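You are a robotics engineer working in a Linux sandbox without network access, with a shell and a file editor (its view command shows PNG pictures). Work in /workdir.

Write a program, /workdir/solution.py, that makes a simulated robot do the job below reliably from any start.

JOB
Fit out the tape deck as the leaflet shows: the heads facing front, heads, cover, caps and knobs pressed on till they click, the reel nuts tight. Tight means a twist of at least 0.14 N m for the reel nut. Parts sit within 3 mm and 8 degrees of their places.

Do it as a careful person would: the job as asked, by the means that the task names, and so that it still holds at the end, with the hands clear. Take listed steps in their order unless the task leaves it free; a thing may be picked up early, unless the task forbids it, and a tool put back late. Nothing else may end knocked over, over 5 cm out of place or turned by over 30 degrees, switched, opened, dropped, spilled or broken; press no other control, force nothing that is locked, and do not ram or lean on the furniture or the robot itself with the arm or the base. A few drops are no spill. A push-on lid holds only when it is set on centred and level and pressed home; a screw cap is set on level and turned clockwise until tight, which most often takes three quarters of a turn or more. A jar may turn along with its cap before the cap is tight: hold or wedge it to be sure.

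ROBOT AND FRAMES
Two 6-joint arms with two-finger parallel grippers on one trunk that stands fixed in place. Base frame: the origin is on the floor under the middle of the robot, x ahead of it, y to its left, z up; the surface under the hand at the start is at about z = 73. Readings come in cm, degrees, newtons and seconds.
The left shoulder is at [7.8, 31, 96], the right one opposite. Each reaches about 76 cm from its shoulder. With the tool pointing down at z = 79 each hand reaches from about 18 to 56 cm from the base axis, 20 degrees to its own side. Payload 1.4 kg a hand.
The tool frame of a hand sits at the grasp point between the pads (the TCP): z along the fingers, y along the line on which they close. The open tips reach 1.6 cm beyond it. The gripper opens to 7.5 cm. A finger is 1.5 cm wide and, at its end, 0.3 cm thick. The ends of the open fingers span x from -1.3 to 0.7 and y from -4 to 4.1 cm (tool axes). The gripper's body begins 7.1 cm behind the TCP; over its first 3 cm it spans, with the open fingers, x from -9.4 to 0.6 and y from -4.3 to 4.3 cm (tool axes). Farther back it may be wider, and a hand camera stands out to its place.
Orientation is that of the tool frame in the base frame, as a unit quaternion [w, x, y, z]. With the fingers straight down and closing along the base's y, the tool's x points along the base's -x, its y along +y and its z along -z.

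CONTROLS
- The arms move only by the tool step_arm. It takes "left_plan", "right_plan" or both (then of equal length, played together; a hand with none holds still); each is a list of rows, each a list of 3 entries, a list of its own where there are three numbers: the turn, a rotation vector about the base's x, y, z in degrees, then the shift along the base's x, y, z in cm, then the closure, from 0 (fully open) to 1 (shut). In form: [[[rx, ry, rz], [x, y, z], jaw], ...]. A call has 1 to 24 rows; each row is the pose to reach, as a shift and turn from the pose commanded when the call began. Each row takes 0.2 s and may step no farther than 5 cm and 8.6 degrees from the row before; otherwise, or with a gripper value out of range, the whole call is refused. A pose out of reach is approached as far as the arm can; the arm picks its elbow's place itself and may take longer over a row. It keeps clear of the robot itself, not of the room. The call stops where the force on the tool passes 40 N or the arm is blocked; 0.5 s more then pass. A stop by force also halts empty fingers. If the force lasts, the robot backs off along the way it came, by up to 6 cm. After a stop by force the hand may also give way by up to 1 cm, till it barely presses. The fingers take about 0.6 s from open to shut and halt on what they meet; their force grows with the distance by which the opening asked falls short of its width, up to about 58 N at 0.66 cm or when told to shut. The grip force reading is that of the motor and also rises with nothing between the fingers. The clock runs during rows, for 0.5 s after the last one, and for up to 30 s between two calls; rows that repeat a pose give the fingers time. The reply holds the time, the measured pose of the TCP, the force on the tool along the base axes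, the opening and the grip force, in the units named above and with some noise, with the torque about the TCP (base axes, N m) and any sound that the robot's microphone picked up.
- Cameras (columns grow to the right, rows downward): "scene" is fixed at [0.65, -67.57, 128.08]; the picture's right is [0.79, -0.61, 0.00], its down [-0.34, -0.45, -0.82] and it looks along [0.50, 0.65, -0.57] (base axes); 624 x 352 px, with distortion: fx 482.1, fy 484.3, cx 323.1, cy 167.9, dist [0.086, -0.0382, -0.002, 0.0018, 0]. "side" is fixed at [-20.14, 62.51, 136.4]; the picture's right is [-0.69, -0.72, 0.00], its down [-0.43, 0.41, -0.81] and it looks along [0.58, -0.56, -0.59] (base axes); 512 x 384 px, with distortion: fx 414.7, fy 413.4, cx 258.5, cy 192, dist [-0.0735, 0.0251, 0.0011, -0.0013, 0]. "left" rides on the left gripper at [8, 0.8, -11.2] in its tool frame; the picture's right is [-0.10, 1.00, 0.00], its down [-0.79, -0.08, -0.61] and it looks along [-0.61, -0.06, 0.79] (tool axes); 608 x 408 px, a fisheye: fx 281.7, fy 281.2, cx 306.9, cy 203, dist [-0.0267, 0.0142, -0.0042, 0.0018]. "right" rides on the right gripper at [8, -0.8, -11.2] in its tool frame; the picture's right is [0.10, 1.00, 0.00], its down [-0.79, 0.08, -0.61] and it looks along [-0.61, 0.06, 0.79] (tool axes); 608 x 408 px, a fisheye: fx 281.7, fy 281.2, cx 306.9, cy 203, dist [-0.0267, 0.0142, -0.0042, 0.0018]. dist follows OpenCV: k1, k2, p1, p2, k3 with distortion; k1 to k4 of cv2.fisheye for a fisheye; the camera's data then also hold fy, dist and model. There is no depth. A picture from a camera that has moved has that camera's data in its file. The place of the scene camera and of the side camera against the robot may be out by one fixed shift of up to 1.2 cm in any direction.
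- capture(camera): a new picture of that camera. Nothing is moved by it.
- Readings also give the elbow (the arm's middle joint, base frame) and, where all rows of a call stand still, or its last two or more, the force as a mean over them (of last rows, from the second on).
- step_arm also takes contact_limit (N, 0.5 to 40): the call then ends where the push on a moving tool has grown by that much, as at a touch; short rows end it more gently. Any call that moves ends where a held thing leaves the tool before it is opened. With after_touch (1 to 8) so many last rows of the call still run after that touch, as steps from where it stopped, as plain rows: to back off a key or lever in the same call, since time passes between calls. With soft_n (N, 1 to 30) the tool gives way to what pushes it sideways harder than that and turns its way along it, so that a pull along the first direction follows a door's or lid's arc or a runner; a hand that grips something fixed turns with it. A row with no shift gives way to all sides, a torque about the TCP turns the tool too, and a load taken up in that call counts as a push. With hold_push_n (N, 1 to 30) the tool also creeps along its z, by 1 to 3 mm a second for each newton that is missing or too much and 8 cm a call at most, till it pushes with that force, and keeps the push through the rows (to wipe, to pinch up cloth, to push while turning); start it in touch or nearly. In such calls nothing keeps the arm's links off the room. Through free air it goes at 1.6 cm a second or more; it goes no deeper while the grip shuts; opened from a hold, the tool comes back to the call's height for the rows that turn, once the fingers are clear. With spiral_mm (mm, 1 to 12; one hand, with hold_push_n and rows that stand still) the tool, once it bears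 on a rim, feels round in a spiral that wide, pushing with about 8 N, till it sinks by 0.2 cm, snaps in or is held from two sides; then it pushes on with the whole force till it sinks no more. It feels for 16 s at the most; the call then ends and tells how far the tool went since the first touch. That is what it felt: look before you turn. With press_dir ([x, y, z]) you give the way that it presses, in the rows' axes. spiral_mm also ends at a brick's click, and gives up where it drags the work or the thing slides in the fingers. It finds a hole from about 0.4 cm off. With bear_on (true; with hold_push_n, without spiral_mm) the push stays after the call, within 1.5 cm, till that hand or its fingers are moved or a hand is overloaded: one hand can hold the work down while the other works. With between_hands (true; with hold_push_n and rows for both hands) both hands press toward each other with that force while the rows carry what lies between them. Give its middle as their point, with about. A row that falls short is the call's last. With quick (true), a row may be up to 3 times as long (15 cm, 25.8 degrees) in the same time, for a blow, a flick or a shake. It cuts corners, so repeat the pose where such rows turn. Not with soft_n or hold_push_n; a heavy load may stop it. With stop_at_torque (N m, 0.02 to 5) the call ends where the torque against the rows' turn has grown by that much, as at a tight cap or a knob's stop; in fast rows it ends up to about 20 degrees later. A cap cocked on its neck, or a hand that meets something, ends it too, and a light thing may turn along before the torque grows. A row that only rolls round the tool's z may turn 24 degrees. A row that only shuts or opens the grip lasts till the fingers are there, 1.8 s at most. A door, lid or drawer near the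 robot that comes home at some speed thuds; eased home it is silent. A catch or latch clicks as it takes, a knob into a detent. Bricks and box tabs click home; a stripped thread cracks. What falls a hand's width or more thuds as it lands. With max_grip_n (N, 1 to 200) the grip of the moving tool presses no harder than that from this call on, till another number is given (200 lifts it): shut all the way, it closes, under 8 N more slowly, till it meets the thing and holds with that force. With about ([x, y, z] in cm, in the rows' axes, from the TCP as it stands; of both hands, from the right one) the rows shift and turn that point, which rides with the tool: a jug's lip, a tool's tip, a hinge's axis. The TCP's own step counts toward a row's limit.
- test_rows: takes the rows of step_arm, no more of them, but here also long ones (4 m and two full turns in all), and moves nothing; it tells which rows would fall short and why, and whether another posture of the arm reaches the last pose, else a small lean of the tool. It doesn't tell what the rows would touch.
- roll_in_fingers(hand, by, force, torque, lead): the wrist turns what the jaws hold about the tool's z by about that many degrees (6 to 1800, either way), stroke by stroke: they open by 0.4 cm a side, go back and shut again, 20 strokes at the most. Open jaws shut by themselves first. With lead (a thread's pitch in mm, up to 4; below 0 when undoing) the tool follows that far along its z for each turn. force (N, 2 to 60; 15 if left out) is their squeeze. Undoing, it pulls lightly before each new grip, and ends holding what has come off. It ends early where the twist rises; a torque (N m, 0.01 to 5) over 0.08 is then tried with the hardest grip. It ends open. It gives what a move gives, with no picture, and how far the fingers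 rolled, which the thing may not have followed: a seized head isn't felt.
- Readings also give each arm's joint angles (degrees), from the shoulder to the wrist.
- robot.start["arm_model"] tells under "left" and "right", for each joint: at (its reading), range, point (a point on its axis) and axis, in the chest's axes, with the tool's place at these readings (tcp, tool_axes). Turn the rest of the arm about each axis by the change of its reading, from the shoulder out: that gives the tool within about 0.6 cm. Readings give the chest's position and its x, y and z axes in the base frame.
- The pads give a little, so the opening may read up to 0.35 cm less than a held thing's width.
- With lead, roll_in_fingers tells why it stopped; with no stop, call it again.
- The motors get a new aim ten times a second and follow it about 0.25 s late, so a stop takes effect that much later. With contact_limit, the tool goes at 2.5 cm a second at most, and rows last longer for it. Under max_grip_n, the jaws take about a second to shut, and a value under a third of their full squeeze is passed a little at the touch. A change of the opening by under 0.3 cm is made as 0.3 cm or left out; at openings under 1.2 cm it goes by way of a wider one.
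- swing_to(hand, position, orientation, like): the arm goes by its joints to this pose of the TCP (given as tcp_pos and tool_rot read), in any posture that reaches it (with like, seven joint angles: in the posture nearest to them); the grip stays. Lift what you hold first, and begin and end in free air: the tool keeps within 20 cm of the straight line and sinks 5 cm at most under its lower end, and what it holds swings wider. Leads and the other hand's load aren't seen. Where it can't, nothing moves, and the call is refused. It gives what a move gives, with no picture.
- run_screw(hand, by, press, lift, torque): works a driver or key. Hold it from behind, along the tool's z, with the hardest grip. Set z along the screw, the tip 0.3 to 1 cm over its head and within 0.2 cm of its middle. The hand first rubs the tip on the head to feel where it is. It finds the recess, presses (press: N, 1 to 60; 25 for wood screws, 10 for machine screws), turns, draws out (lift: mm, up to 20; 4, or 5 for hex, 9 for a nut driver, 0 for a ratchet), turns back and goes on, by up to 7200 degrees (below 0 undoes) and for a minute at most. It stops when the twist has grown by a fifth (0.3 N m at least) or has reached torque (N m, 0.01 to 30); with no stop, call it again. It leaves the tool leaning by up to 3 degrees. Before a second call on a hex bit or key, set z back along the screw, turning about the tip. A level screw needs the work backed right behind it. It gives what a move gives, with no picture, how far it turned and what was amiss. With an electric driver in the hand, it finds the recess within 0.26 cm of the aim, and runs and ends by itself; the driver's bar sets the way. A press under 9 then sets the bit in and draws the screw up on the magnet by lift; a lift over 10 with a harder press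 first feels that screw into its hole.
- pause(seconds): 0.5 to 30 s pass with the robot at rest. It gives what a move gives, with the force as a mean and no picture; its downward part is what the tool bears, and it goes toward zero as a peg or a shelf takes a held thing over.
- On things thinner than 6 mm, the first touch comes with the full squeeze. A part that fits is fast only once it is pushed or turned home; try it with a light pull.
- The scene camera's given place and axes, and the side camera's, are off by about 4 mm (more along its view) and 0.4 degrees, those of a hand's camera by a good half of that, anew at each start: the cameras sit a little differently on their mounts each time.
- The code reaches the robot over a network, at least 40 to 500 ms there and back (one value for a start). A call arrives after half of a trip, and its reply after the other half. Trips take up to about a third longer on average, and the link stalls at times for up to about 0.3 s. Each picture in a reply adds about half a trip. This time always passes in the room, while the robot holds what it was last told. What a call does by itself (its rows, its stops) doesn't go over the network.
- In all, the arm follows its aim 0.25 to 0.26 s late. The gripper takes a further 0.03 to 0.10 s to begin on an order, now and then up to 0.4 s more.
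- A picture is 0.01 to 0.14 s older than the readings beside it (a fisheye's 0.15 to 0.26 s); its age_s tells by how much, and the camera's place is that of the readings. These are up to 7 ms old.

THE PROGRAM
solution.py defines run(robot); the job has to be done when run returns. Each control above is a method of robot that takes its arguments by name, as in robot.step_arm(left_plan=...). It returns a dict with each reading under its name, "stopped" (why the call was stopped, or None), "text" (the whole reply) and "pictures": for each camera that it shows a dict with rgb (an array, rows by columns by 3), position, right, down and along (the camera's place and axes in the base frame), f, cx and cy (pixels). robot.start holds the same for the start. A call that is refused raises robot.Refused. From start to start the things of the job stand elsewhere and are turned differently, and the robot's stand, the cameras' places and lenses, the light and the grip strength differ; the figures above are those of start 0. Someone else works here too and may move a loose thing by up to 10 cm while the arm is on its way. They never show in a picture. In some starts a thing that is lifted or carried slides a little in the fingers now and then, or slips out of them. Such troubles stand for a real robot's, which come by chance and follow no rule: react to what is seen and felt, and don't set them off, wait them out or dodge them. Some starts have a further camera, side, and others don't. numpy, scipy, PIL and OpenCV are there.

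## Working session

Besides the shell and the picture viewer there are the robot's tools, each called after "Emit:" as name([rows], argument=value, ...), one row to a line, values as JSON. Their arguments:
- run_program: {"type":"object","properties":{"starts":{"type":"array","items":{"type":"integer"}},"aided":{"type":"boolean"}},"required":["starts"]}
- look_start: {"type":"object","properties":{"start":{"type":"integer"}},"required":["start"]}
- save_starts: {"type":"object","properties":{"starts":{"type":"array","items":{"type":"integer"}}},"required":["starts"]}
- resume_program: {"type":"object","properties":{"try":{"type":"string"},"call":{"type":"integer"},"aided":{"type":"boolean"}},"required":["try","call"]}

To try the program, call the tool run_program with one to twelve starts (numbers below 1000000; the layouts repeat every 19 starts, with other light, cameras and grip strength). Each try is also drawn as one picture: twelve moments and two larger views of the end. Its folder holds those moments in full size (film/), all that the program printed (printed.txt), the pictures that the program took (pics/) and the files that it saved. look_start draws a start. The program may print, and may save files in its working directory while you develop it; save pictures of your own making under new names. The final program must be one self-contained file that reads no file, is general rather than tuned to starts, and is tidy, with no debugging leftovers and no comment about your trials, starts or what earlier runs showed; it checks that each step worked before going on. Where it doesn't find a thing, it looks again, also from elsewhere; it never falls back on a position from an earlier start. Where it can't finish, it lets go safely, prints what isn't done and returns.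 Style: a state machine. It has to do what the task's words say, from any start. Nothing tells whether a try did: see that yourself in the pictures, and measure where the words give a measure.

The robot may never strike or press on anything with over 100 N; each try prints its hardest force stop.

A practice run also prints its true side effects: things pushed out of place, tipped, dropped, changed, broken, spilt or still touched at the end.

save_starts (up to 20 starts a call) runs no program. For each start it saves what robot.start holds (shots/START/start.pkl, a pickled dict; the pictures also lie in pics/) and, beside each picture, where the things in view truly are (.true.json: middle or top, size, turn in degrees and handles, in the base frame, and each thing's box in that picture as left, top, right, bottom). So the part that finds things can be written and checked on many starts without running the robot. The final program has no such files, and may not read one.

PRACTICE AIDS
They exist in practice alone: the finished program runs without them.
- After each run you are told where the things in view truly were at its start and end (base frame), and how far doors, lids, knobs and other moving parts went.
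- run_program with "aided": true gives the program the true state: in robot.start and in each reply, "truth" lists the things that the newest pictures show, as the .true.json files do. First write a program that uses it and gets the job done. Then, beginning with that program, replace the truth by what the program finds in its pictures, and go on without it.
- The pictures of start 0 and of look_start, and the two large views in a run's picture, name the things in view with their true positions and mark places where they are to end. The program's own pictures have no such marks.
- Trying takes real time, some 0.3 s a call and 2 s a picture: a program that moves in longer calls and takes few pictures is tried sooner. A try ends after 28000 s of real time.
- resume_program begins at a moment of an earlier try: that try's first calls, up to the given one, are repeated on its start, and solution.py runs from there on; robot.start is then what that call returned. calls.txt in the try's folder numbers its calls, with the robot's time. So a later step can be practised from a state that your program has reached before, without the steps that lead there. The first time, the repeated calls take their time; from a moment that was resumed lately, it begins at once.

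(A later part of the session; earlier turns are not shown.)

```bash
cd /workdir && cat src/f_calibration.py src/g_arm.py
```

```text
# ---------------------------------------------------------------------------------------------- calibration

DEGREE = math.radians(1)
USUAL_LOAD = np.array([0, 10, 5, 1, 0, 0])  # N m on the joints
LEVERS = np.array([1, 1, 1, 20, 20, 20])  # make a camera's shifts and spins comparable


def cross_matrix(v):
    return cross(np.eye(3), v)


class Calibration:
    """Where hand and camera truly are in the world, learnt from pictures of the mat and the deck.

    The errors are the joints' offsets, their give under the arm's weight, and a shift and spin of the arm's foot.
    """

    USUAL = np.r_[np.zeros(6), np.array([0, 0.05, 0.2, 0.3, 0.9, 0]) * DEGREE, np.zeros(6)]
    DOUBT = np.r_[np.array([1.5, 1.5, 1.5, 2, 1.5, 4, 0.01, 0.06, 0.15, 0.3, 0.6, 0.01]) * DEGREE,
                  2, 2, 0.8, DEGREE, DEGREE, 4 * DEGREE]
    SCATTER = np.diag(np.repeat([0.05, 0.1 * DEGREE], 3) ** 2)  # what the errors don't explain of a camera's pose

    def __init__(self, kinematics, mount):
        self.kinematics, self.mount = kinematics, mount
        self.restart(np.eye(4))

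    def restart(self, stand):
        """Forgets all, and takes a rough pose of the base frame in the world."""
        self.stand, self.errors, self.covariance = stand, self.USUAL.copy(), np.diag(self.DOUBT ** 2)
        self.sightings, self.last = [], None

    def base(self):
        return moved(self.stand, self.errors[12:15], self.errors[15:], apply(self.stand, self.kinematics.points[0]))

    def frames(self, q, load=USUAL_LOAD):
        """The tool's pose and the joints' axes in the world."""
        base = self.base()
        tool, points, axes = self.kinematics.forward(q + self.errors[:6] + self.errors[6:12] * load)
        return base @ tool, apply(base, points), axes @ base[:3, :3].T

    def model(self, q, load):
        """The tool's pose, and how the camera's changes with the errors."""
        tool, points, axes = self.frames(q, load)
        eye = apply(tool, self.mount[:3, 3])
        joints = np.vstack([cross(axes, eye - points).T, axes.T])
        foot = np.block([[np.eye(3), cross_matrix(points[0] - eye)], [np.zeros((3, 3)), np.eye(3)]])
        return tool, np.hstack([joints, joints * load, foot])

    def load(self, q):
        return self.kinematics.gravity(*self.kinematics.forward(q))

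    def remainder(self, tool):
        """What the last picture showed beyond the model, as far as it still holds at this pose."""
        if self.last is None:
            return np.zeros(6)
        change = difference(tool, self.last[0])
        return self.last[1] * math.exp(-np.sum(change[:3] ** 2) / 15 ** 2 - np.sum(change[3:] ** 2) / (30 * DEGREE) ** 2)

    def tool(self, reading):
        """The tool's true pose for a pose that the motors tell."""
        q = self.kinematics.solve(reading)[0][0]
        tool = self.model(q, self.load(q))[0]
        return moved(tool, *np.split(self.remainder(tool), 2))

    def joints(self, tools):
        """About the joint angles that the motors tell at these true poses, and the room to their limits."""
        return self.kinematics.solve(inverse(self.base()) @ tools, self.errors[:6] + self.errors[6:12] * USUAL_LOAD)

    def reading(self, tool):
        """The pose that the motors tell when the tool is truly at this one."""
        wanted = moved(tool, *np.split(-self.remainder(tool), 2))
        reading = inverse(self.base()) @ wanted
        for _ in range(3):
            q = self.kinematics.solve(reading)[0][0]
            exact = self.base() @ self.kinematics.forward(q + self.errors[:6] + self.errors[6:12] * self.load(q))[0]
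            reading = self.kinematics.forward(q)[0] @ inverse(exact) @ wanted
        return reading

    def doubt(self, reading):
        """The covariance of the camera's pose."""
        q = self.kinematics.solve(reading)[0][0]
        jacobian = self.model(q, self.load(q))[1]
        return jacobian @ self.covariance @ jacobian.T + self.SCATTER

    def learn(self, reading, camera, information):
        q = self.kinematics.solve(reading)[0][0]
        weight = information @ np.linalg.inv(np.eye(6) + self.SCATTER @ information)
        self.sightings = self.sightings[:8] + self.sightings[8:][-40:] + [(q, self.load(q), camera, weight)]
        for _ in range(3 if len(self.sightings) < 8 else 1):
            total, pull = np.diag(self.DOUBT ** -2), (self.USUAL - self.errors) / self.DOUBT ** 2
            for angles, load, seen, weight in self.sightings:
                tool, jacobian = self.model(angles, load)
                miss = difference(seen, tool @ self.mount)
                trust = 1.0 if len(self.sightings) < 8 else min(1.0, 30 / (miss @ weight @ miss + 1e-9))
                total, pull = total + trust * jacobian.T @ weight @ jacobian, pull + trust * jacobian.T @ weight @ miss
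            self.covariance = np.linalg.inv(total)
            self.errors = self.errors + self.covariance @ pull
        self.correct(reading, camera)

    def correct(self, reading, camera):
        """Notes what the model misses of a camera pose that a picture showed."""
        q = self.kinematics.solve(reading)[0][0]
        tool = self.model(q, self.load(q))[0]
        self.last = tool, difference(camera @ inverse(self.mount), tool)


def fit_mount(view, mount, opening):
    """The camera's pose in the tool's frame, from where the open fingers show, and the share of their edges found."""
    edges, own = finger_edges(opening), view.in_hand()
    own.camera = mount
    shifts = grid(*[spread(-0.4, 0.4, 0.08)] * 3).reshape(-1, 3)
    scores = sum(own.support(part, shifts, 1.0) for part in np.array_split(edges, 12))
    motion = np.r_[-shifts[np.argmax(scores)], 0, 0, 0]
    stiffness = np.diag(np.repeat([0.2, 0.15 * DEGREE], 3) ** -2.0)
    for reach in (3, 2, 1.5, 1.5):
        own.camera = moved(mount, motion[:3], motion[3:])
        normals, weights = own.match(edges, reach)
        misfit, slope = own.misfit(edges[:, :3], normals)
        jacobian = -np.c_[slope, cross(edges[:, :3] - own.eye, slope)]
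        weighted = jacobian.T * weights * robust_weights(misfit, reach / 2) * 0.25
        motion = motion - np.linalg.solve(weighted @ jacobian + stiffness, weighted @ misfit + stiffness @ motion)
    return moved(mount, motion[:3], motion[3:]), np.mean((weights > 0.3) & (abs(misfit) < 0.7))


@dataclass
class Fix:
    """A camera's pose as a picture shows it, with the deck's place on the mat."""
    camera: np.ndarray
    information: np.ndarray
    deck: np.ndarray
    deck_doubt: np.ndarray
    on_mat: np.ndarray  # of the bold marks in sight: how many were found, and how many there are
    on_deck: np.ndarray

    @property
    def found(self):
        return self.on_mat[0] + self.on_deck[0]

    def sound(self):
        return self.found > max(30, 0.45 * self.on_mat[1] + 0.8 * self.on_deck[1]) and self.on_deck[0] > 0.75 * self.on_deck[1] - 15


def locate(view, doubt, things, deck_at, deck_doubt, with_mat=True, start=np.zeros(6)):
    """Fits the camera's pose, from a start beside the expected one, and the deck's x, y and heading to their marks."""
    view, expected = copy.copy(view), view.camera
    marks = placed(deck_at, DECK_MARKS)
    if with_mat:
        facing_away = np.sum((view.eye - MAT_EDGE[:, :3]) * cross(MAT_EDGE[:, 3:6], EZ), axis=1) < -1
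        marks = np.vstack([marks, MAT_RIM, MAT_LINES, MAT_EDGE[facing_away]])
    of_deck = np.arange(len(marks)) < len(DECK_MARKS)
    range_ = length(marks[:, :3] - view.eye)
    keep = (range_ < 55) & (view.eye[2] - marks[:, 2] > 0.1 * range_) & view.shows(marks[:, :3], things, 0.2)
    marks, of_deck, range_ = marks[keep], of_deck[keep], range_[keep]
    bold = marks[:, 9] == 0
    stiffness = np.zeros((9, 9))
    stiffness[:6, :6], stiffness[6:, 6:] = np.linalg.inv(doubt), np.linalg.inv(deck_doubt)
    spread_cm = math.sqrt(np.trace(doubt[:3, :3]) + (np.trace(deck_doubt[:2, :2]) if of_deck.any() else 0))
    reach = np.clip(2.5 * view.focal[0] * (spread_cm / 22 + math.sqrt(np.trace(doubt[3:, 3:]))), 3, 16)
    motion, information, good = np.r_[start, 0, 0, 0], np.zeros((9, 9)), np.zeros(len(marks), bool)
    view.camera = moved(expected, start[:3], start[3:])

    def deck_motion():
        return moved(deck_at, (*motion[6:8], 0), motion[8] * EZ) @ inverse(deck_at)

    for reach in np.r_[np.geomspace(reach, 2, 2 + int(math.log2(reach / 2) * 1.5)), 1.5] if bold.sum() > 10 else ():
        used = np.ones(len(marks), bool) if reach < 5 else bold
        now = np.where(of_deck[:, None], placed(deck_motion(), marks), marks)
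        normals, weights = view.match(now[used], reach)
        for scale in np.geomspace(max(0.5, reach / 2), max(0.5, reach / 6), 4):
            points = np.where(of_deck[:, None], apply(deck_motion(), marks[:, :3]), marks[:, :3])[used]
            misfit, slope = view.misfit(points, normals)
            by_deck = np.c_[slope[:, :2], cross(points - deck_at[:3, 3], slope)[:, 2]] * of_deck[used, None]
            jacobian = np.c_[-slope, -cross(points - view.eye, slope), by_deck]
            weighted = jacobian.T * weights * robust_weights(misfit, scale) * 0.15
            information = weighted @ jacobian
            motion = motion - np.linalg.solve(information + stiffness, weighted @ misfit + stiffness @ motion)
            turned = moved(expected, motion[:3], motion[3:6])
            normals, view.camera = normals @ view.camera[:3, :3] @ turned[:3, :3].T, turned
        good[used] = (weights > 0.3) & (abs(misfit) < 0.6 + 0.025 * view.focal[0] / range_[used])
    shared = information[:6, 6:] @ np.linalg.solve(information[6:, 6:] + stiffness[6:, 6:], information[6:, :6])
    return Fix(view.camera, information[:6, :6] - shared, deck_motion() @ deck_at, np.linalg.inv(information + stiffness)[6:, 6:],
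               *(np.array([(good & bold & of).sum(), (bold & of).sum()]) for of in (~of_deck, of_deck)))


def locate_surely(view, doubt, things, deck_at, deck_doubt):
    """Like locate; while too few marks are found, it tries again with more doubt and from other likely poses."""
    fix = locate(view, doubt, things, deck_at, deck_doubt)
    if fix.on_deck[0] < 0.8 * fix.on_deck[1] - 30:
        deck_doubt = deck_doubt + np.diag([0.15, 0.15, 0.3 * DEGREE]) ** 2
    wider, widest = (4 * doubt + np.diag(size / LEVERS) ** 2 for size in (0.2, 0.8))
    sizes, ways = np.linalg.eigh(wider * np.outer(LEVERS, LEVERS))
    starts = [f * math.sqrt(sizes[k]) * ways[:, k] / LEVERS for k in (5, 4, 3) for f in (0.8, -0.8)]
    for doubt, start in [(wider, np.zeros(6)), (widest, np.zeros(6))] + [(wider, start) for start in starts]:
        if fix.found > 0.6 * fix.on_mat[1] + 0.9 * fix.on_deck[1]:
            break
        other = locate(view, doubt, things, deck_at, deck_doubt, start=start)
        fix = other if other.found > 1.03 * fix.found else fix
    return fix


def find_rectangles(feature, xs, ys, half, band):
    """Poses of rectangles that have much of a feature inside and little just outside, the best ones first."""
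    step = xs[1] - xs[0]
    pad = int((math.hypot(*half) + band) / step) + 2
    feature = np.pad(feature, pad, constant_values=np.nan).astype(np.float32)
    outline = rectangle(-half[0], half[0], -half[1], half[1], 0, 2.0)
    outward = band * cross(outline[:, 3:], EZ)
    inside = grid(spread(1 - half[0], half[0] - 1, 4), spread(1 - half[1], half[1] - 1, 4), (0,)).reshape(-1, 3)

    def at(points, angle):
        cells = np.round(points @ turn(EZ, angle).T / step).astype(int) + pad
        return np.array([feature[i:i + len(xs), j:j + len(ys)] for i, j, _ in cells])

    found = []
    for angle in range(0, 180, 3):
        score = np.nansum(at(outline[:, :3] - outward, angle) - at(outline[:, :3] + outward, angle), axis=0)
        score = cv2.GaussianBlur(score + np.nansum(at(inside, angle) - 0.7, axis=0), (0, 0), 0.7 * band / step)
        i, j = np.unravel_index(np.argmax(score), score.shape)
        found.append((score[i, j], pose((xs[i], ys[j], 0), turn(EZ, angle))))
    return [at for _, at in sorted(found, key=lambda f: -f[0])]


def find_deck(view, doubt):
    """Finds the deck, whose plate is a bright rectangle, in a view whose world is the base frame."""
    xs, ys = np.arange(20, 76, 0.7), np.arange(-45, 45, 0.7)
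    points = grid(xs, ys, (MAT_HEIGHT + PLATE_Z,)).reshape(-1, 3)
    brightness = np.where(view.shows(points, margin=0.5), np.log(sample(view.colour, view.pixels(points)).mean(1) + 8), np.nan)
    bright = np.clip((brightness - np.nanpercentile(brightness, 95) + 0.75) / 0.3, 0, 1).reshape(len(xs), len(ys))
    rectangles = find_rectangles(bright, xs, ys, PLATE, 1.2)[:4]
    for shift, rough, flip in itertools.product([0 * EX, EX, -EX, EY, -EY], rectangles, (0, 180)):
        at = pose((0, 0, MAT_HEIGHT + PLATE_Z)) @ rough @ pose(1.5 * shift, turn(EZ, flip))
        fix = locate(view, doubt, [Thing('deck', DECK, at)], at, 1e-8 * np.eye(3), with_mat=False)
        if fix.on_deck[0] > max(150, 0.85 * fix.on_deck[1]):
            return fix
    return None


def find_mat(view, deck_at):
    """The pose of the mat under the deck, by its pale rim, in a view whose world is the base frame."""
    rim = rectangle(*(np.outer(np.add(MAT_INNER, MAT_OUTER) / 2, (-1, 1)).ravel()), 0, 2.0)
    across = 0.8 * cross(rim[:, 3:], EZ)
    shifts = grid(spread(-3.2, 3.2, 0.25), spread(-2, 2, 0.2), (0,)).reshape(-1, 3) @ turn(EZ, 90)
    red, choices = np.log(view.colour[..., 0] + 8), []
    for angle in spread(-104, -76, 0.4):
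        at = pose(deck_at[:3, 3] - PLATE_Z * EZ, turn(EZ, angle))
        shown = view.shows(apply(at, rim[:, :3]), [Thing('deck', DECK, deck_at)], 0.5)
        inner, middle, outer = (sample(red, view.pixels(apply(at, (rim[:, :3] + k * across)[shown]) + shifts[:, None])) for k in (-1, 0, 1))
        scores = np.clip(middle - np.maximum(inner, outer), -0.1, 0.6).sum(1)
        choices.append((scores.max() - 0.3 * length(shifts[np.argmax(scores)]), pose(shifts[np.argmax(scores)]) @ at))
    return max(choices, key=lambda choice: choice[0])[1]


# ---------------------------------------------------------------------------------------------- the arms

ROW_SHIFT, ROW_TURN, JOINT_STEP, MOST_ROWS = 4.6, 8.0, 12.0, 24
JOINT_STIFFNESS = np.array([300, 300, 300, 48, 48, 20])  # N m per radian


def rows_for(way):
    return max(length(way[:3]) / ROW_SHIFT, length(way[3:]) / DEGREE / ROW_TURN)


def camera_pose(picture):
    return pose(picture['position'], square_axes([picture['right'], picture['down'], picture['along']]))


def hand_axes(direction, tilt):
    """The tool's axes with the fingers closing level and pointing down, but tilted toward a heading."""
    return turn(EZ, direction) @ turn(EY, -tilt) @ np.diag([-1.0, 1.0, -1.0])


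class Arm:
    """One arm with its camera. It takes and gives true poses in the world."""

    def __init__(self, robot, side, bench):
        start = robot.start
        self.robot, self.side, self.bench = robot, side, bench
        self.closure, self.hand_side = 0.0, 1 if side == 'left' else -1
        self.sounds, self.parked = '', False
        self.note(start)
        self.aim = self.reading
        kinematics = Kinematics(start['arm_model'][side], pose(start['chest position'], square_axes(start['chest axes'])))
        self.calibration = Calibration(kinematics, inverse(self.reading) @ camera_pose(start['pictures'][side]))

    def note(self, reply):
        w, x, y, z = reply[f'{self.side}_tool_rot']
        self.reading = pose(reply[f'{self.side}_tcp_pos'], Rotation.from_quat([x, y, z, w]).as_matrix())
        self.opening, self.reply = reply[f'{self.side}_gripper_width'], reply
        self.sounds += str(reply.get('heard') or '')

    @property
    def tool(self):
        return self.calibration.tool(self.reading)

    @property
    def foot(self):
        return apply(self.calibration.base(), self.calibration.kinematics.points[0])

    def felt(self, name):
        """The force or the torque on the tool in the world's axes."""
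        return self.calibration.base()[:3, :3] @ self.reply[f'{self.side}_{name}']

    def pressing(self, tool, point, force):
        """The pose to aim at so that the soft joints push with a force (N) at a point while the tool stays at a pose."""
        _, points, axes = self.calibration.frames(self.calibration.joints(tool)[0][0])
        levers = cross(axes, point - points)
        give = levers @ force / 100 / JOINT_STIFFNESS
        return moved(tool, give @ levers, give @ axes, point)

    def play(self, rows, **options):
        """Plays rows of shifts and rotation vectors (radians) in the base frame."""
        plan = [[np.degrees(row[3:]).round(3).tolist(), row[:3].round(3).tolist(), float(self.closure)] for row in rows]
        self.note(self.robot.step_arm(**{f'{self.side}_plan': plan}, **options))
        return self.reply

    def follow(self, path, origin, **options):
        """Plays a path of readings, in as few calls as may be, as rows that count from an origin."""
        while path:
            rows = np.array([difference(p, origin) for p in path[:MOST_ROWS]])
            jumps = np.nonzero(length(np.diff(rows[:, 3:], axis=0)) > 8.5 * DEGREE)[0]
            count = jumps[0] + 1 if len(jumps) else len(rows)
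            reply = self.play(rows[:count], **options)
            if reply['stopped'] or 'out of reach' in reply['text']:
                self.aim = self.reading
                return False
            self.aim = origin = path[count - 1]
            path = path[count:]
        return True

    def move(self, *tools, pace=1.0, steady=False, **options):
        """Moves in straight lines through true poses.

        The rows count from where the arm reads, which makes up for its lag; if steady, from where it last aimed.
        """
        path = [self.aim if steady else self.reading]
        for reading in map(self.calibration.reading, tools):
            way, last = difference(reading, path[-1]), path[-1]
            count = math.ceil(max(rows_for(way), 0.01) / pace)
            path += [moved(last, *np.split(way * (k + 1) / count, 2)) for k in range(count)]
        return self.follow(path[1:], path[0], **options)

    def swing(self, way):
        """Moves through sets of joint angles with each joint turning evenly between them, so that none meets its end."""
        kinematics = self.calibration.kinematics
        corners = [kinematics.solve(self.reading)[0][0], *way]
        path = []
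        for a, b in zip(corners, corners[1:]):
            fine = [kinematics.forward(a + (b - a) * f)[0] for f in np.linspace(0, 1, 17)]
            least = abs(b - a).max() / 16 / (JOINT_STEP * DEGREE) + 1e-6
            cost = np.cumsum([0] + [max(least, rows_for(difference(q, p))) for p, q in itertools.pairwise(fine)])
            shares = np.interp(np.linspace(0, cost[-1], math.ceil(cost[-1] * 1.03) + 1)[1:], cost, np.linspace(0, 1, 17))
            path += [kinematics.forward(a + (b - a) * f)[0] for f in shares]
        return self.follow(path + path[-1:], self.reading)

    def miss(self, tool, points):
        """How far the worst of some points in the tool's frame is from where a pose of the tool would have it."""
        return np.max(length(apply(self.tool, points) - apply(tool, points)))

    def settle(self, tool, tolerance, tries, points=TIP):
        """Corrects what the soft joints leave over."""
        for _ in range(tries):
            if self.miss(tool, points) > tolerance:
                self.move(tool)

    def set_opening(self, opening):
        """Sets the opening that the fingers take with the next move."""
        self.closure = float(np.clip(1 - opening / FULL_OPENING, 0, 1))

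    def open_to(self, opening, **options):
        self.set_opening(opening)
        self.play([np.zeros(6)], **options)

    def picture(self):
        """A view from where the camera is believed to be."""
        tool = self.tool
        time.sleep(0.2)  # a picture is a little older than the call that takes it
        return View(self.robot.capture(camera=self.side)['pictures'][self.side], tool @ self.calibration.mount, tool, hand_at(self.opening))

    def look(self, more=(), loaded=False):
        """A view, put in its place by the marks on mat and deck if it shows enough of them past the things and some more.

        An arm that presses on something bends, so nothing is learnt about it then.
        """
        bench, calibration = self.bench, self.calibration
        doubt = calibration.doubt(self.reading) + loaded * 4 * calibration.SCATTER
        for _ in range(2):
            view = self.picture()
            fix = locate_surely(view, doubt, bench.things + list(more), bench.deck.pose, bench.deck_doubt)
            view.placed, view.trusted = fix.sound(), fix.sound() or fix.on_mat[1] + fix.on_deck[1] < 60
            if view.trusted:
                break
        note('   look', self.side, view.placed, fix.on_mat, fix.on_deck, difference(fix.camera @ inverse(calibration.mount) @ pose(TIP), view.tool @ pose(TIP))[:3])  # dev
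        if view.placed:
            view.camera, view.tool = fix.camera, fix.camera @ inverse(calibration.mount)
            bench.deck.pose, bench.deck_doubt = fix.deck, fix.deck_doubt + DECK_DRIFT
            if not loaded:
                calibration.learn(self.reading, fix.camera, fix.information)
        balance(view, bench.things + list(more))
        return view

    def find_bearings(self):
        """Finds the camera's mount, the deck and, for the first arm, the mat, from where the open hand is."""
        bench, calibration = self.bench, self.calibration
        calibration.restart(np.eye(4))
        view = self.picture()
        mount, share = fit_mount(view, calibration.mount, self.opening)
        if share > 0.7:
            calibration.mount, view.camera = mount, view.tool @ mount
        fix = find_deck(view, calibration.doubt(self.reading))
        if fix is None:
            return False
        if bench.deck is None:
            view.camera, view.tool = fix.camera, fix.camera @ inverse(calibration.mount)
            bench.deck = Thing('deck', DECK, inverse(find_mat(view, fix.deck)) @ fix.deck)
        stand = bench.deck.pose @ inverse(fix.deck)
        turned = np.kron(np.eye(2), stand[:3, :3])
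        calibration.restart(stand)
        calibration.learn(self.reading, stand @ fix.camera, turned @ fix.information @ turned.T)
        return True


DECK_DRIFT = np.diag([0.02, 0.02, 0.03 * DEGREE]) ** 2


class Bench:
    """What is known of the things on the table."""

    def __init__(self):
        self.deck, self.deck_doubt = None, np.diag([0.2, 0.2, 0.5 * DEGREE]) ** 2
        self.parts, self.arms = [], []
        self.unseen = []  # where there may be things that aren't known yet

    @property
    def things(self):
        return [self.deck] + self.parts
```

```bash
cd /workdir && cat src/h_finding.py
```

```text
# ---------------------------------------------------------------------------------------------- finding the parts

LEANING = unit(np.array([0.53, 0, -1]))  # what points down of a round part that stands on the mat's edge


def floor_heights(points, deck):
    on_deck = (abs(apply(inverse(deck.pose), points)[..., :2]) < DECK.high[:2]).all(-1)
    return np.where(on_deck, PLATE_Z, np.where((abs(points[..., :2]) < MAT_OUTER).all(-1), 0.0, TABLE_Z))


def balance(view, things):
    """Notes in a view where the mat's rim is in it and what colour the mat has, as mat, table and deck show it."""
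    view.mute(np.vstack([MAT_RIM, MAT_EDGE, placed(pose(TABLE_Z * EZ), MAT_EDGE)]))
    points = grid(spread(-48, 48, 2.5), spread(-18, 21, 2.5), (0,)).reshape(-1, 3)
    points[:, 2] = floor_heights(points, things[0])
    points = points[view.shows(points, things) & (length(points - view.eye) < 45)]
    view.white = np.zeros(3)
    if len(points):
        view.white = np.median(view.tints(points) - [FLOOR_TINTS[z] for z in points[:, 2]], axis=0)


def likeness(tints, colour):
    return np.exp(-0.5 * np.sum(((tints - colour[..., :3]) / colour[..., 3:]) ** 2, axis=-1))


def colour_support(kind, at, views, things, shifts=NO_SHIFT):
    """How well the colours in the views are those of a part at this pose (0 to 1), for each shift."""
    total, count, points = np.zeros(len(shifts)), 3, apply(at, kind.spots[:, :3])
    shade = np.outer(kind.shading * (1 - (kind.spot_normals @ at[2, :3]).clip(0)), (1, 0, 0))
    for view in views:
        shown = view.shows(points, things) & ~kind.shape.hides(apply(inverse(at), view.eye), kind.spots[:, :3], -0.03)
        if shown.any():
            total += likeness(view.tints_at(view.shifted(points[shown], shifts)) + shade[shown], kind.spots[shown, 3:]).sum(1)
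            count += shown.sum()
    return total / count


def sights(kind, at, views, things, shifts, blur):
    """How surely the views show a part at this pose, by its edges and its colours, for each shift."""
    edges = support(kind.shape, at, views, things, shifts, blur).clip(0)
    return edges + np.sqrt(edges * colour_support(kind, at, views, things, shifts))


def sight(kind, at, views, things):
    return sights(kind, at, views, things, NO_SHIFT, 0)[0]


def resting(shape, underside, place, floor, direction=0.0):
    """The pose of a shape that lies on a floor with its middle over a place."""
    axes = turn(EZ, direction) @ (turn(EX, 180) if underside[2] == 1 else align(underside, -EZ))
    return pose((*(place - axes @ shape.centre)[:2], floor - (shape.skin @ axes[2]).min()), axes)


def likely_poses(kind, place, deck):
    """The poses in which a part may lie about a place, in groups, the likeliest group first."""
    def poses(underside, floor):
        directions = (0,) if kind.round and abs(underside[2]) == 1 else np.arange(0, 360, min(20, 40 / kind.shape.radius))
        return [resting(kind.shape, underside, place, floor, d) for d in directions]

    floors = np.unique(floor_heights(place + circle(0.8, 0, 1)[:, :3], deck))
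    if kind.stand:
        yield poses(-EZ, kind.stand_height + kind.shape.low[2])
    for underside in kind.undersides:
        group = [at for floor in floors for at in poses(underside, floor)]
        if kind.round and underside[2] == -1 and abs(max(abs(place[:2]) - MAT_OUTER)) < 2:
            group += [resting(kind.shape, LEANING, place, TABLE_Z, d) for d in range(0, 360, 90)]
        yield group


def search(kind, poses, views, things, reach):
    """The best fit of a part's shape near any of some poses, as its sight and its pose."""
    shifts = grid(*[spread(-reach, reach, max(0.15, reach / 12))] * 2, (0,)).reshape(-1, 3)
    rough = []
    for at in poses:
        scores = sights(kind, at, views[:2], things, shifts, 1.0)
        rough.append((scores.max(), pose(shifts[np.argmax(scores)]) @ at))
    rough = [at for _, at in sorted(rough, key=first, reverse=True)[:2 if len(poses) < 8 else 5]]
    fits = [refine(kind.shape, at, views, freedom_of([0.3 * EX, 0.3 * EY], [8 * EZ]), things) for at in rough]
    return max(((sight(kind, at, views, things), at) for at in fits), key=first)


def best_views(place, radius, views, things):
    """Up to three views that show the most of a place."""
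    points = place + np.vstack([circle(radius, z, radius / 2)[:, :3] for z in (-0.5, 0.3)])
    merits = [(view.shows(points, things).mean() ** 2 / length(place - view.eye), view) for view in views]
    merits = sorted(merits, key=first, reverse=True)[:3]
    return [view for merit, view in merits if merit > max(0.005, 0.53 * merits[0][0])]


def fit_at(kind, place, views, things, ways=9):
    """The part of a kind that fits best about a place, in any of the so many likeliest ways to lie."""
    views = best_views(place, kind.shape.high[0], views, things)
    around = place + circle(kind.shape.radius + 1.5, 0, 1.0)[:, :3]
    near = [t for t in things if any(view.blockers(around, [t]) for view in views)]
    best = 0.0, pose(place)
    for count, poses in zip(range(ways), likely_poses(kind, place, things[0])):
        if not views or best[0] > kind.plain + 0.15:
            break
        score, at = search(kind, poses, views, near, 0.6 + 0.4 * kind.shape.radius if kind.colours else 2.0)
        best = max(best, (score - 0.03 * min(count, 2), at), key=first)
    if best[0] > 0.5:
        at = refine(kind.shape, best[1], views, freedom_of(np.diag([0.3, 0.3, 0.15]), np.diag([5, 5, 5])), near)
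        best = max(best, (sight(kind, at, views, near) - 0.06, at), key=first)
    nearest = min([length(place - view.eye) for view in views], default=0)
    return Thing(kind.name, kind.shape, best[1], kind, best[0] * np.interp(nearest, (35, 45), (1, 0.7)))


def overlap(a, b):
    """How deep two things reach into each other."""
    if length(a.centre - b.centre) > a.shape.radius + b.shape.radius:
        return 0.0
    return max(-p.distances(apply(q.pose, np.vstack([q.shape.skin, q.shape.centre]))).min() for p, q in ((a, b), (b, a)))


def shades(thing, place):
    """Whether a place lies in the shade under a reel, where no part is."""
    return thing.kind is REELS and length((place - thing.centre)[:2]) < 6.6 and 1 < (thing.centre - place)[2] < 4.5


def clashes(part, things):
    return any(overlap(part, t) > 0.3 or shades(t, part.centre) for t in things)


def lacking(kind, things):
    return kind.count - sum(t.kind is kind for t in things)


def surest(parts):
    return sorted(parts, key=operator.attrgetter('sight'), reverse=True)


class Survey:
    """Views of the table, laid onto level grids at the heights where parts show their colours."""

    STEP, HEIGHTS = 0.3, (1.2, 2.4, 4.2)

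    def __init__(self, views, things):
        self.views, self.things, self.layers = views, [], []
        places = grid(np.arange(*TABLE_X, self.STEP), np.arange(TABLE_Y[0], 18, self.STEP), (0,))[:, :, 0]
        self.size, places = places.shape[:2], places.reshape(-1, 3)
        for height in self.HEIGHTS:
            points = places + np.outer(floor_heights(places, things[0]) + height, EZ)
            for view in views:
                cells = np.nonzero(length(points - view.eye) < 42)[0]
                cells = cells[view.shows(points[cells], margin=0.3)]
                self.layers.append((height, view, cells, points[cells], view.tints(points[cells]), length(points[cells] - view.eye) ** -2))
        self.places, self.floors = places, floor_heights(places, things[0])
        for thing in things:
            self.add(thing)

    def add(self, thing):
        """Takes a thing as known: what it covers in the views tells nothing about others."""
        self.things.append(thing)
        for _, view, _, points, _, weights in self.layers:
            near = length(points - thing.centre) < thing.shape.radius + 6
            weights[near] *= ~thing.hides(view.eye, view.eye + (points[near] - view.eye) * (1 if thing.shape is DECK else 1.1), 0.05)

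    def likely_places(self, kind):
        """The places that have most of a kind's colour or, if that is like the mat's, most corners; the best first."""
        size, peaks, places = kind.shape.high[:2].mean() / self.STEP, [], []
        for level in {min(self.HEIGHTS, key=lambda h: abs(z + 0.75 * kind.shape.high[2] - h)) for z in (0, kind.stand_height)}:
            feature, total = np.zeros(len(self.places)), np.full(len(self.places), 2e-4)
            for height, view, cells, points, tints, weights in self.layers:
                if height == level:
                    matches = [likeness(tints, np.ravel(colour)) for colour in kind.colours] or [3 * sample(view.corners, view.pixels(points))]
                    feature[cells] += weights * np.max(matches, axis=0)
                    total[cells] += weights
            inner, outer = (cv2.GaussianBlur((feature / total).reshape(self.size), (0, 0), f * size) for f in (0.6, 1.6))
            blobs = inner - outer
            tops = ((blobs == cv2.dilate(blobs, np.ones((9, 9)))) & (blobs > 0.03)).ravel()
            peaks += zip(blobs.ravel()[tops] / np.where(self.floors[tops] > 0, 2.5, 1), self.places[tops] + np.outer(self.floors[tops] + level, EZ))
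        for _, place in sorted(peaks, key=first, reverse=True):
            taken = any(t.distances(place[None])[0] < 0 or shades(t, place) for t in self.things)
            places += [] if taken or any(length((place - other)[:2]) < 0.7 for other in places) else [place]
        return places

    def find(self, kinds):
        """Looks for parts of kinds that are alike. Those that show plainly are known from now on; it returns the doubtful ones."""
        places = {kind: self.likely_places(kind)[:45 if kind.round or not kind.colours else 10] for kind in kinds if lacking(kind, self.things)}
        fits = [fit_at(kind, place, self.views, self.things, 1) for kind in places for place in places[kind][:kind.count + 5]]

        def go_on(kind, more_places, ways):
            for place in more_places:
                plain = self.plain(fits)
                if lacking(kind, self.things + plain) and all(p.distances(place[None])[0] > 1 for p in plain if p.kind is kind):
                    fits.append(fit_at(kind, place, self.views, self.things, ways))

        for kind, likely in places.items():
            go_on(kind, likely[kind.count + 5:], 1)
            best = [p.centre for p in surest(fits) if p.kind is kind and all(length((p.centre - q)[:2]) > 1 for q in likely[:kind.count + 3])]
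            go_on(kind, likely[:kind.count + 3] + best[:kind.count + 1] + likely[kind.count + 3:16] * (not kind.colours), 9)
        for part in self.plain(fits):
            for thing in filter(None, (part, stand_under(part))):
                self.add(thing)
        return self.apart([p for p in fits if p.sight > 0.45 * p.kind.plain and lacking(p.kind, self.things)])

    def apart(self, fits):
        """Those fits that clash neither with a better one nor with a known thing, the best first."""
        parts = []
        for part in surest(fits):
            parts += [] if clashes(part, self.things + parts) else [part]
        return parts

    def plain(self, fits):
        parts = []
        for part in self.apart([p for p in fits if p.sight > p.kind.plain]):
            parts += [part] if lacking(part.kind, self.things + parts) else []
        return parts


def stand_under(part):
    """The holder or stand on which a part is, if it is on one."""
    kind = part.kind
    if kind.stand and part.pose[2, 2] > 0.95 and abs(part.pose[2, 3] - kind.stand_height) < 0.35:
        at = pose((*part.pose[:2, 3], 0), turn(EZ, heading(part.pose[:3, 0])))
        return Thing('stand', kind.stand, at, HOLDERS if kind.stand is HOLDER else None)
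    return None


def track(part, views, things, reach=1.0):
    """The pose near a part's known one that the views show, and its sight."""
    shape, (*_, upright) = part.shape, abs(part.pose[2, :3])
    shifts = grid(*[spread(-reach, reach, 0.1)] * 2, (0,)).reshape(-1, 3)
    scores = support(shape, part.pose, views, things, shifts, 1.0) - 0.04 * length(shifts)
    spins = [4 * EZ] * int(upright < 0.99 or not part.kind.round) + [3 * EX, 3 * EY] * int(abs(part.pose[2, :3]).max() < 0.995)
    at = refine(shape, pose(shifts[np.argmax(scores)]) @ part.pose, views, freedom_of(np.diag([0.2, 0.2, 0.06]), spins), things)
    return at, sight(part.kind, at, views, things)


def is_gone(part, view, things):
    """Whether a view shows a part's place well, but not the part."""
    others = [t for t in things if t is not part]
    if length(part.centre - view.eye) > 27 or view.shows(apply(part.pose, part.shape.skin[::3]), others, 0.4).mean() < 0.85:
        return False
    return sight(part.kind, part.pose, [view], others) < 0.3 and track(part, [view], others, 0.5)[1] < 0.42 * part.kind.plain


def tape_on(reel, views):
    """How much of the ring of windows in a reel's flange shows the colour of tape."""
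    ring = apply(reel.pose, np.vstack([circle(radius, 1.2, 0.3)[:, :3] for radius in (3.8, 4.2, 4.6)]))
    return np.mean(np.concatenate([likeness(view.tints(ring[view.shows(ring)]), np.ravel(TAPE)) for view in views] + [[0]]))
```

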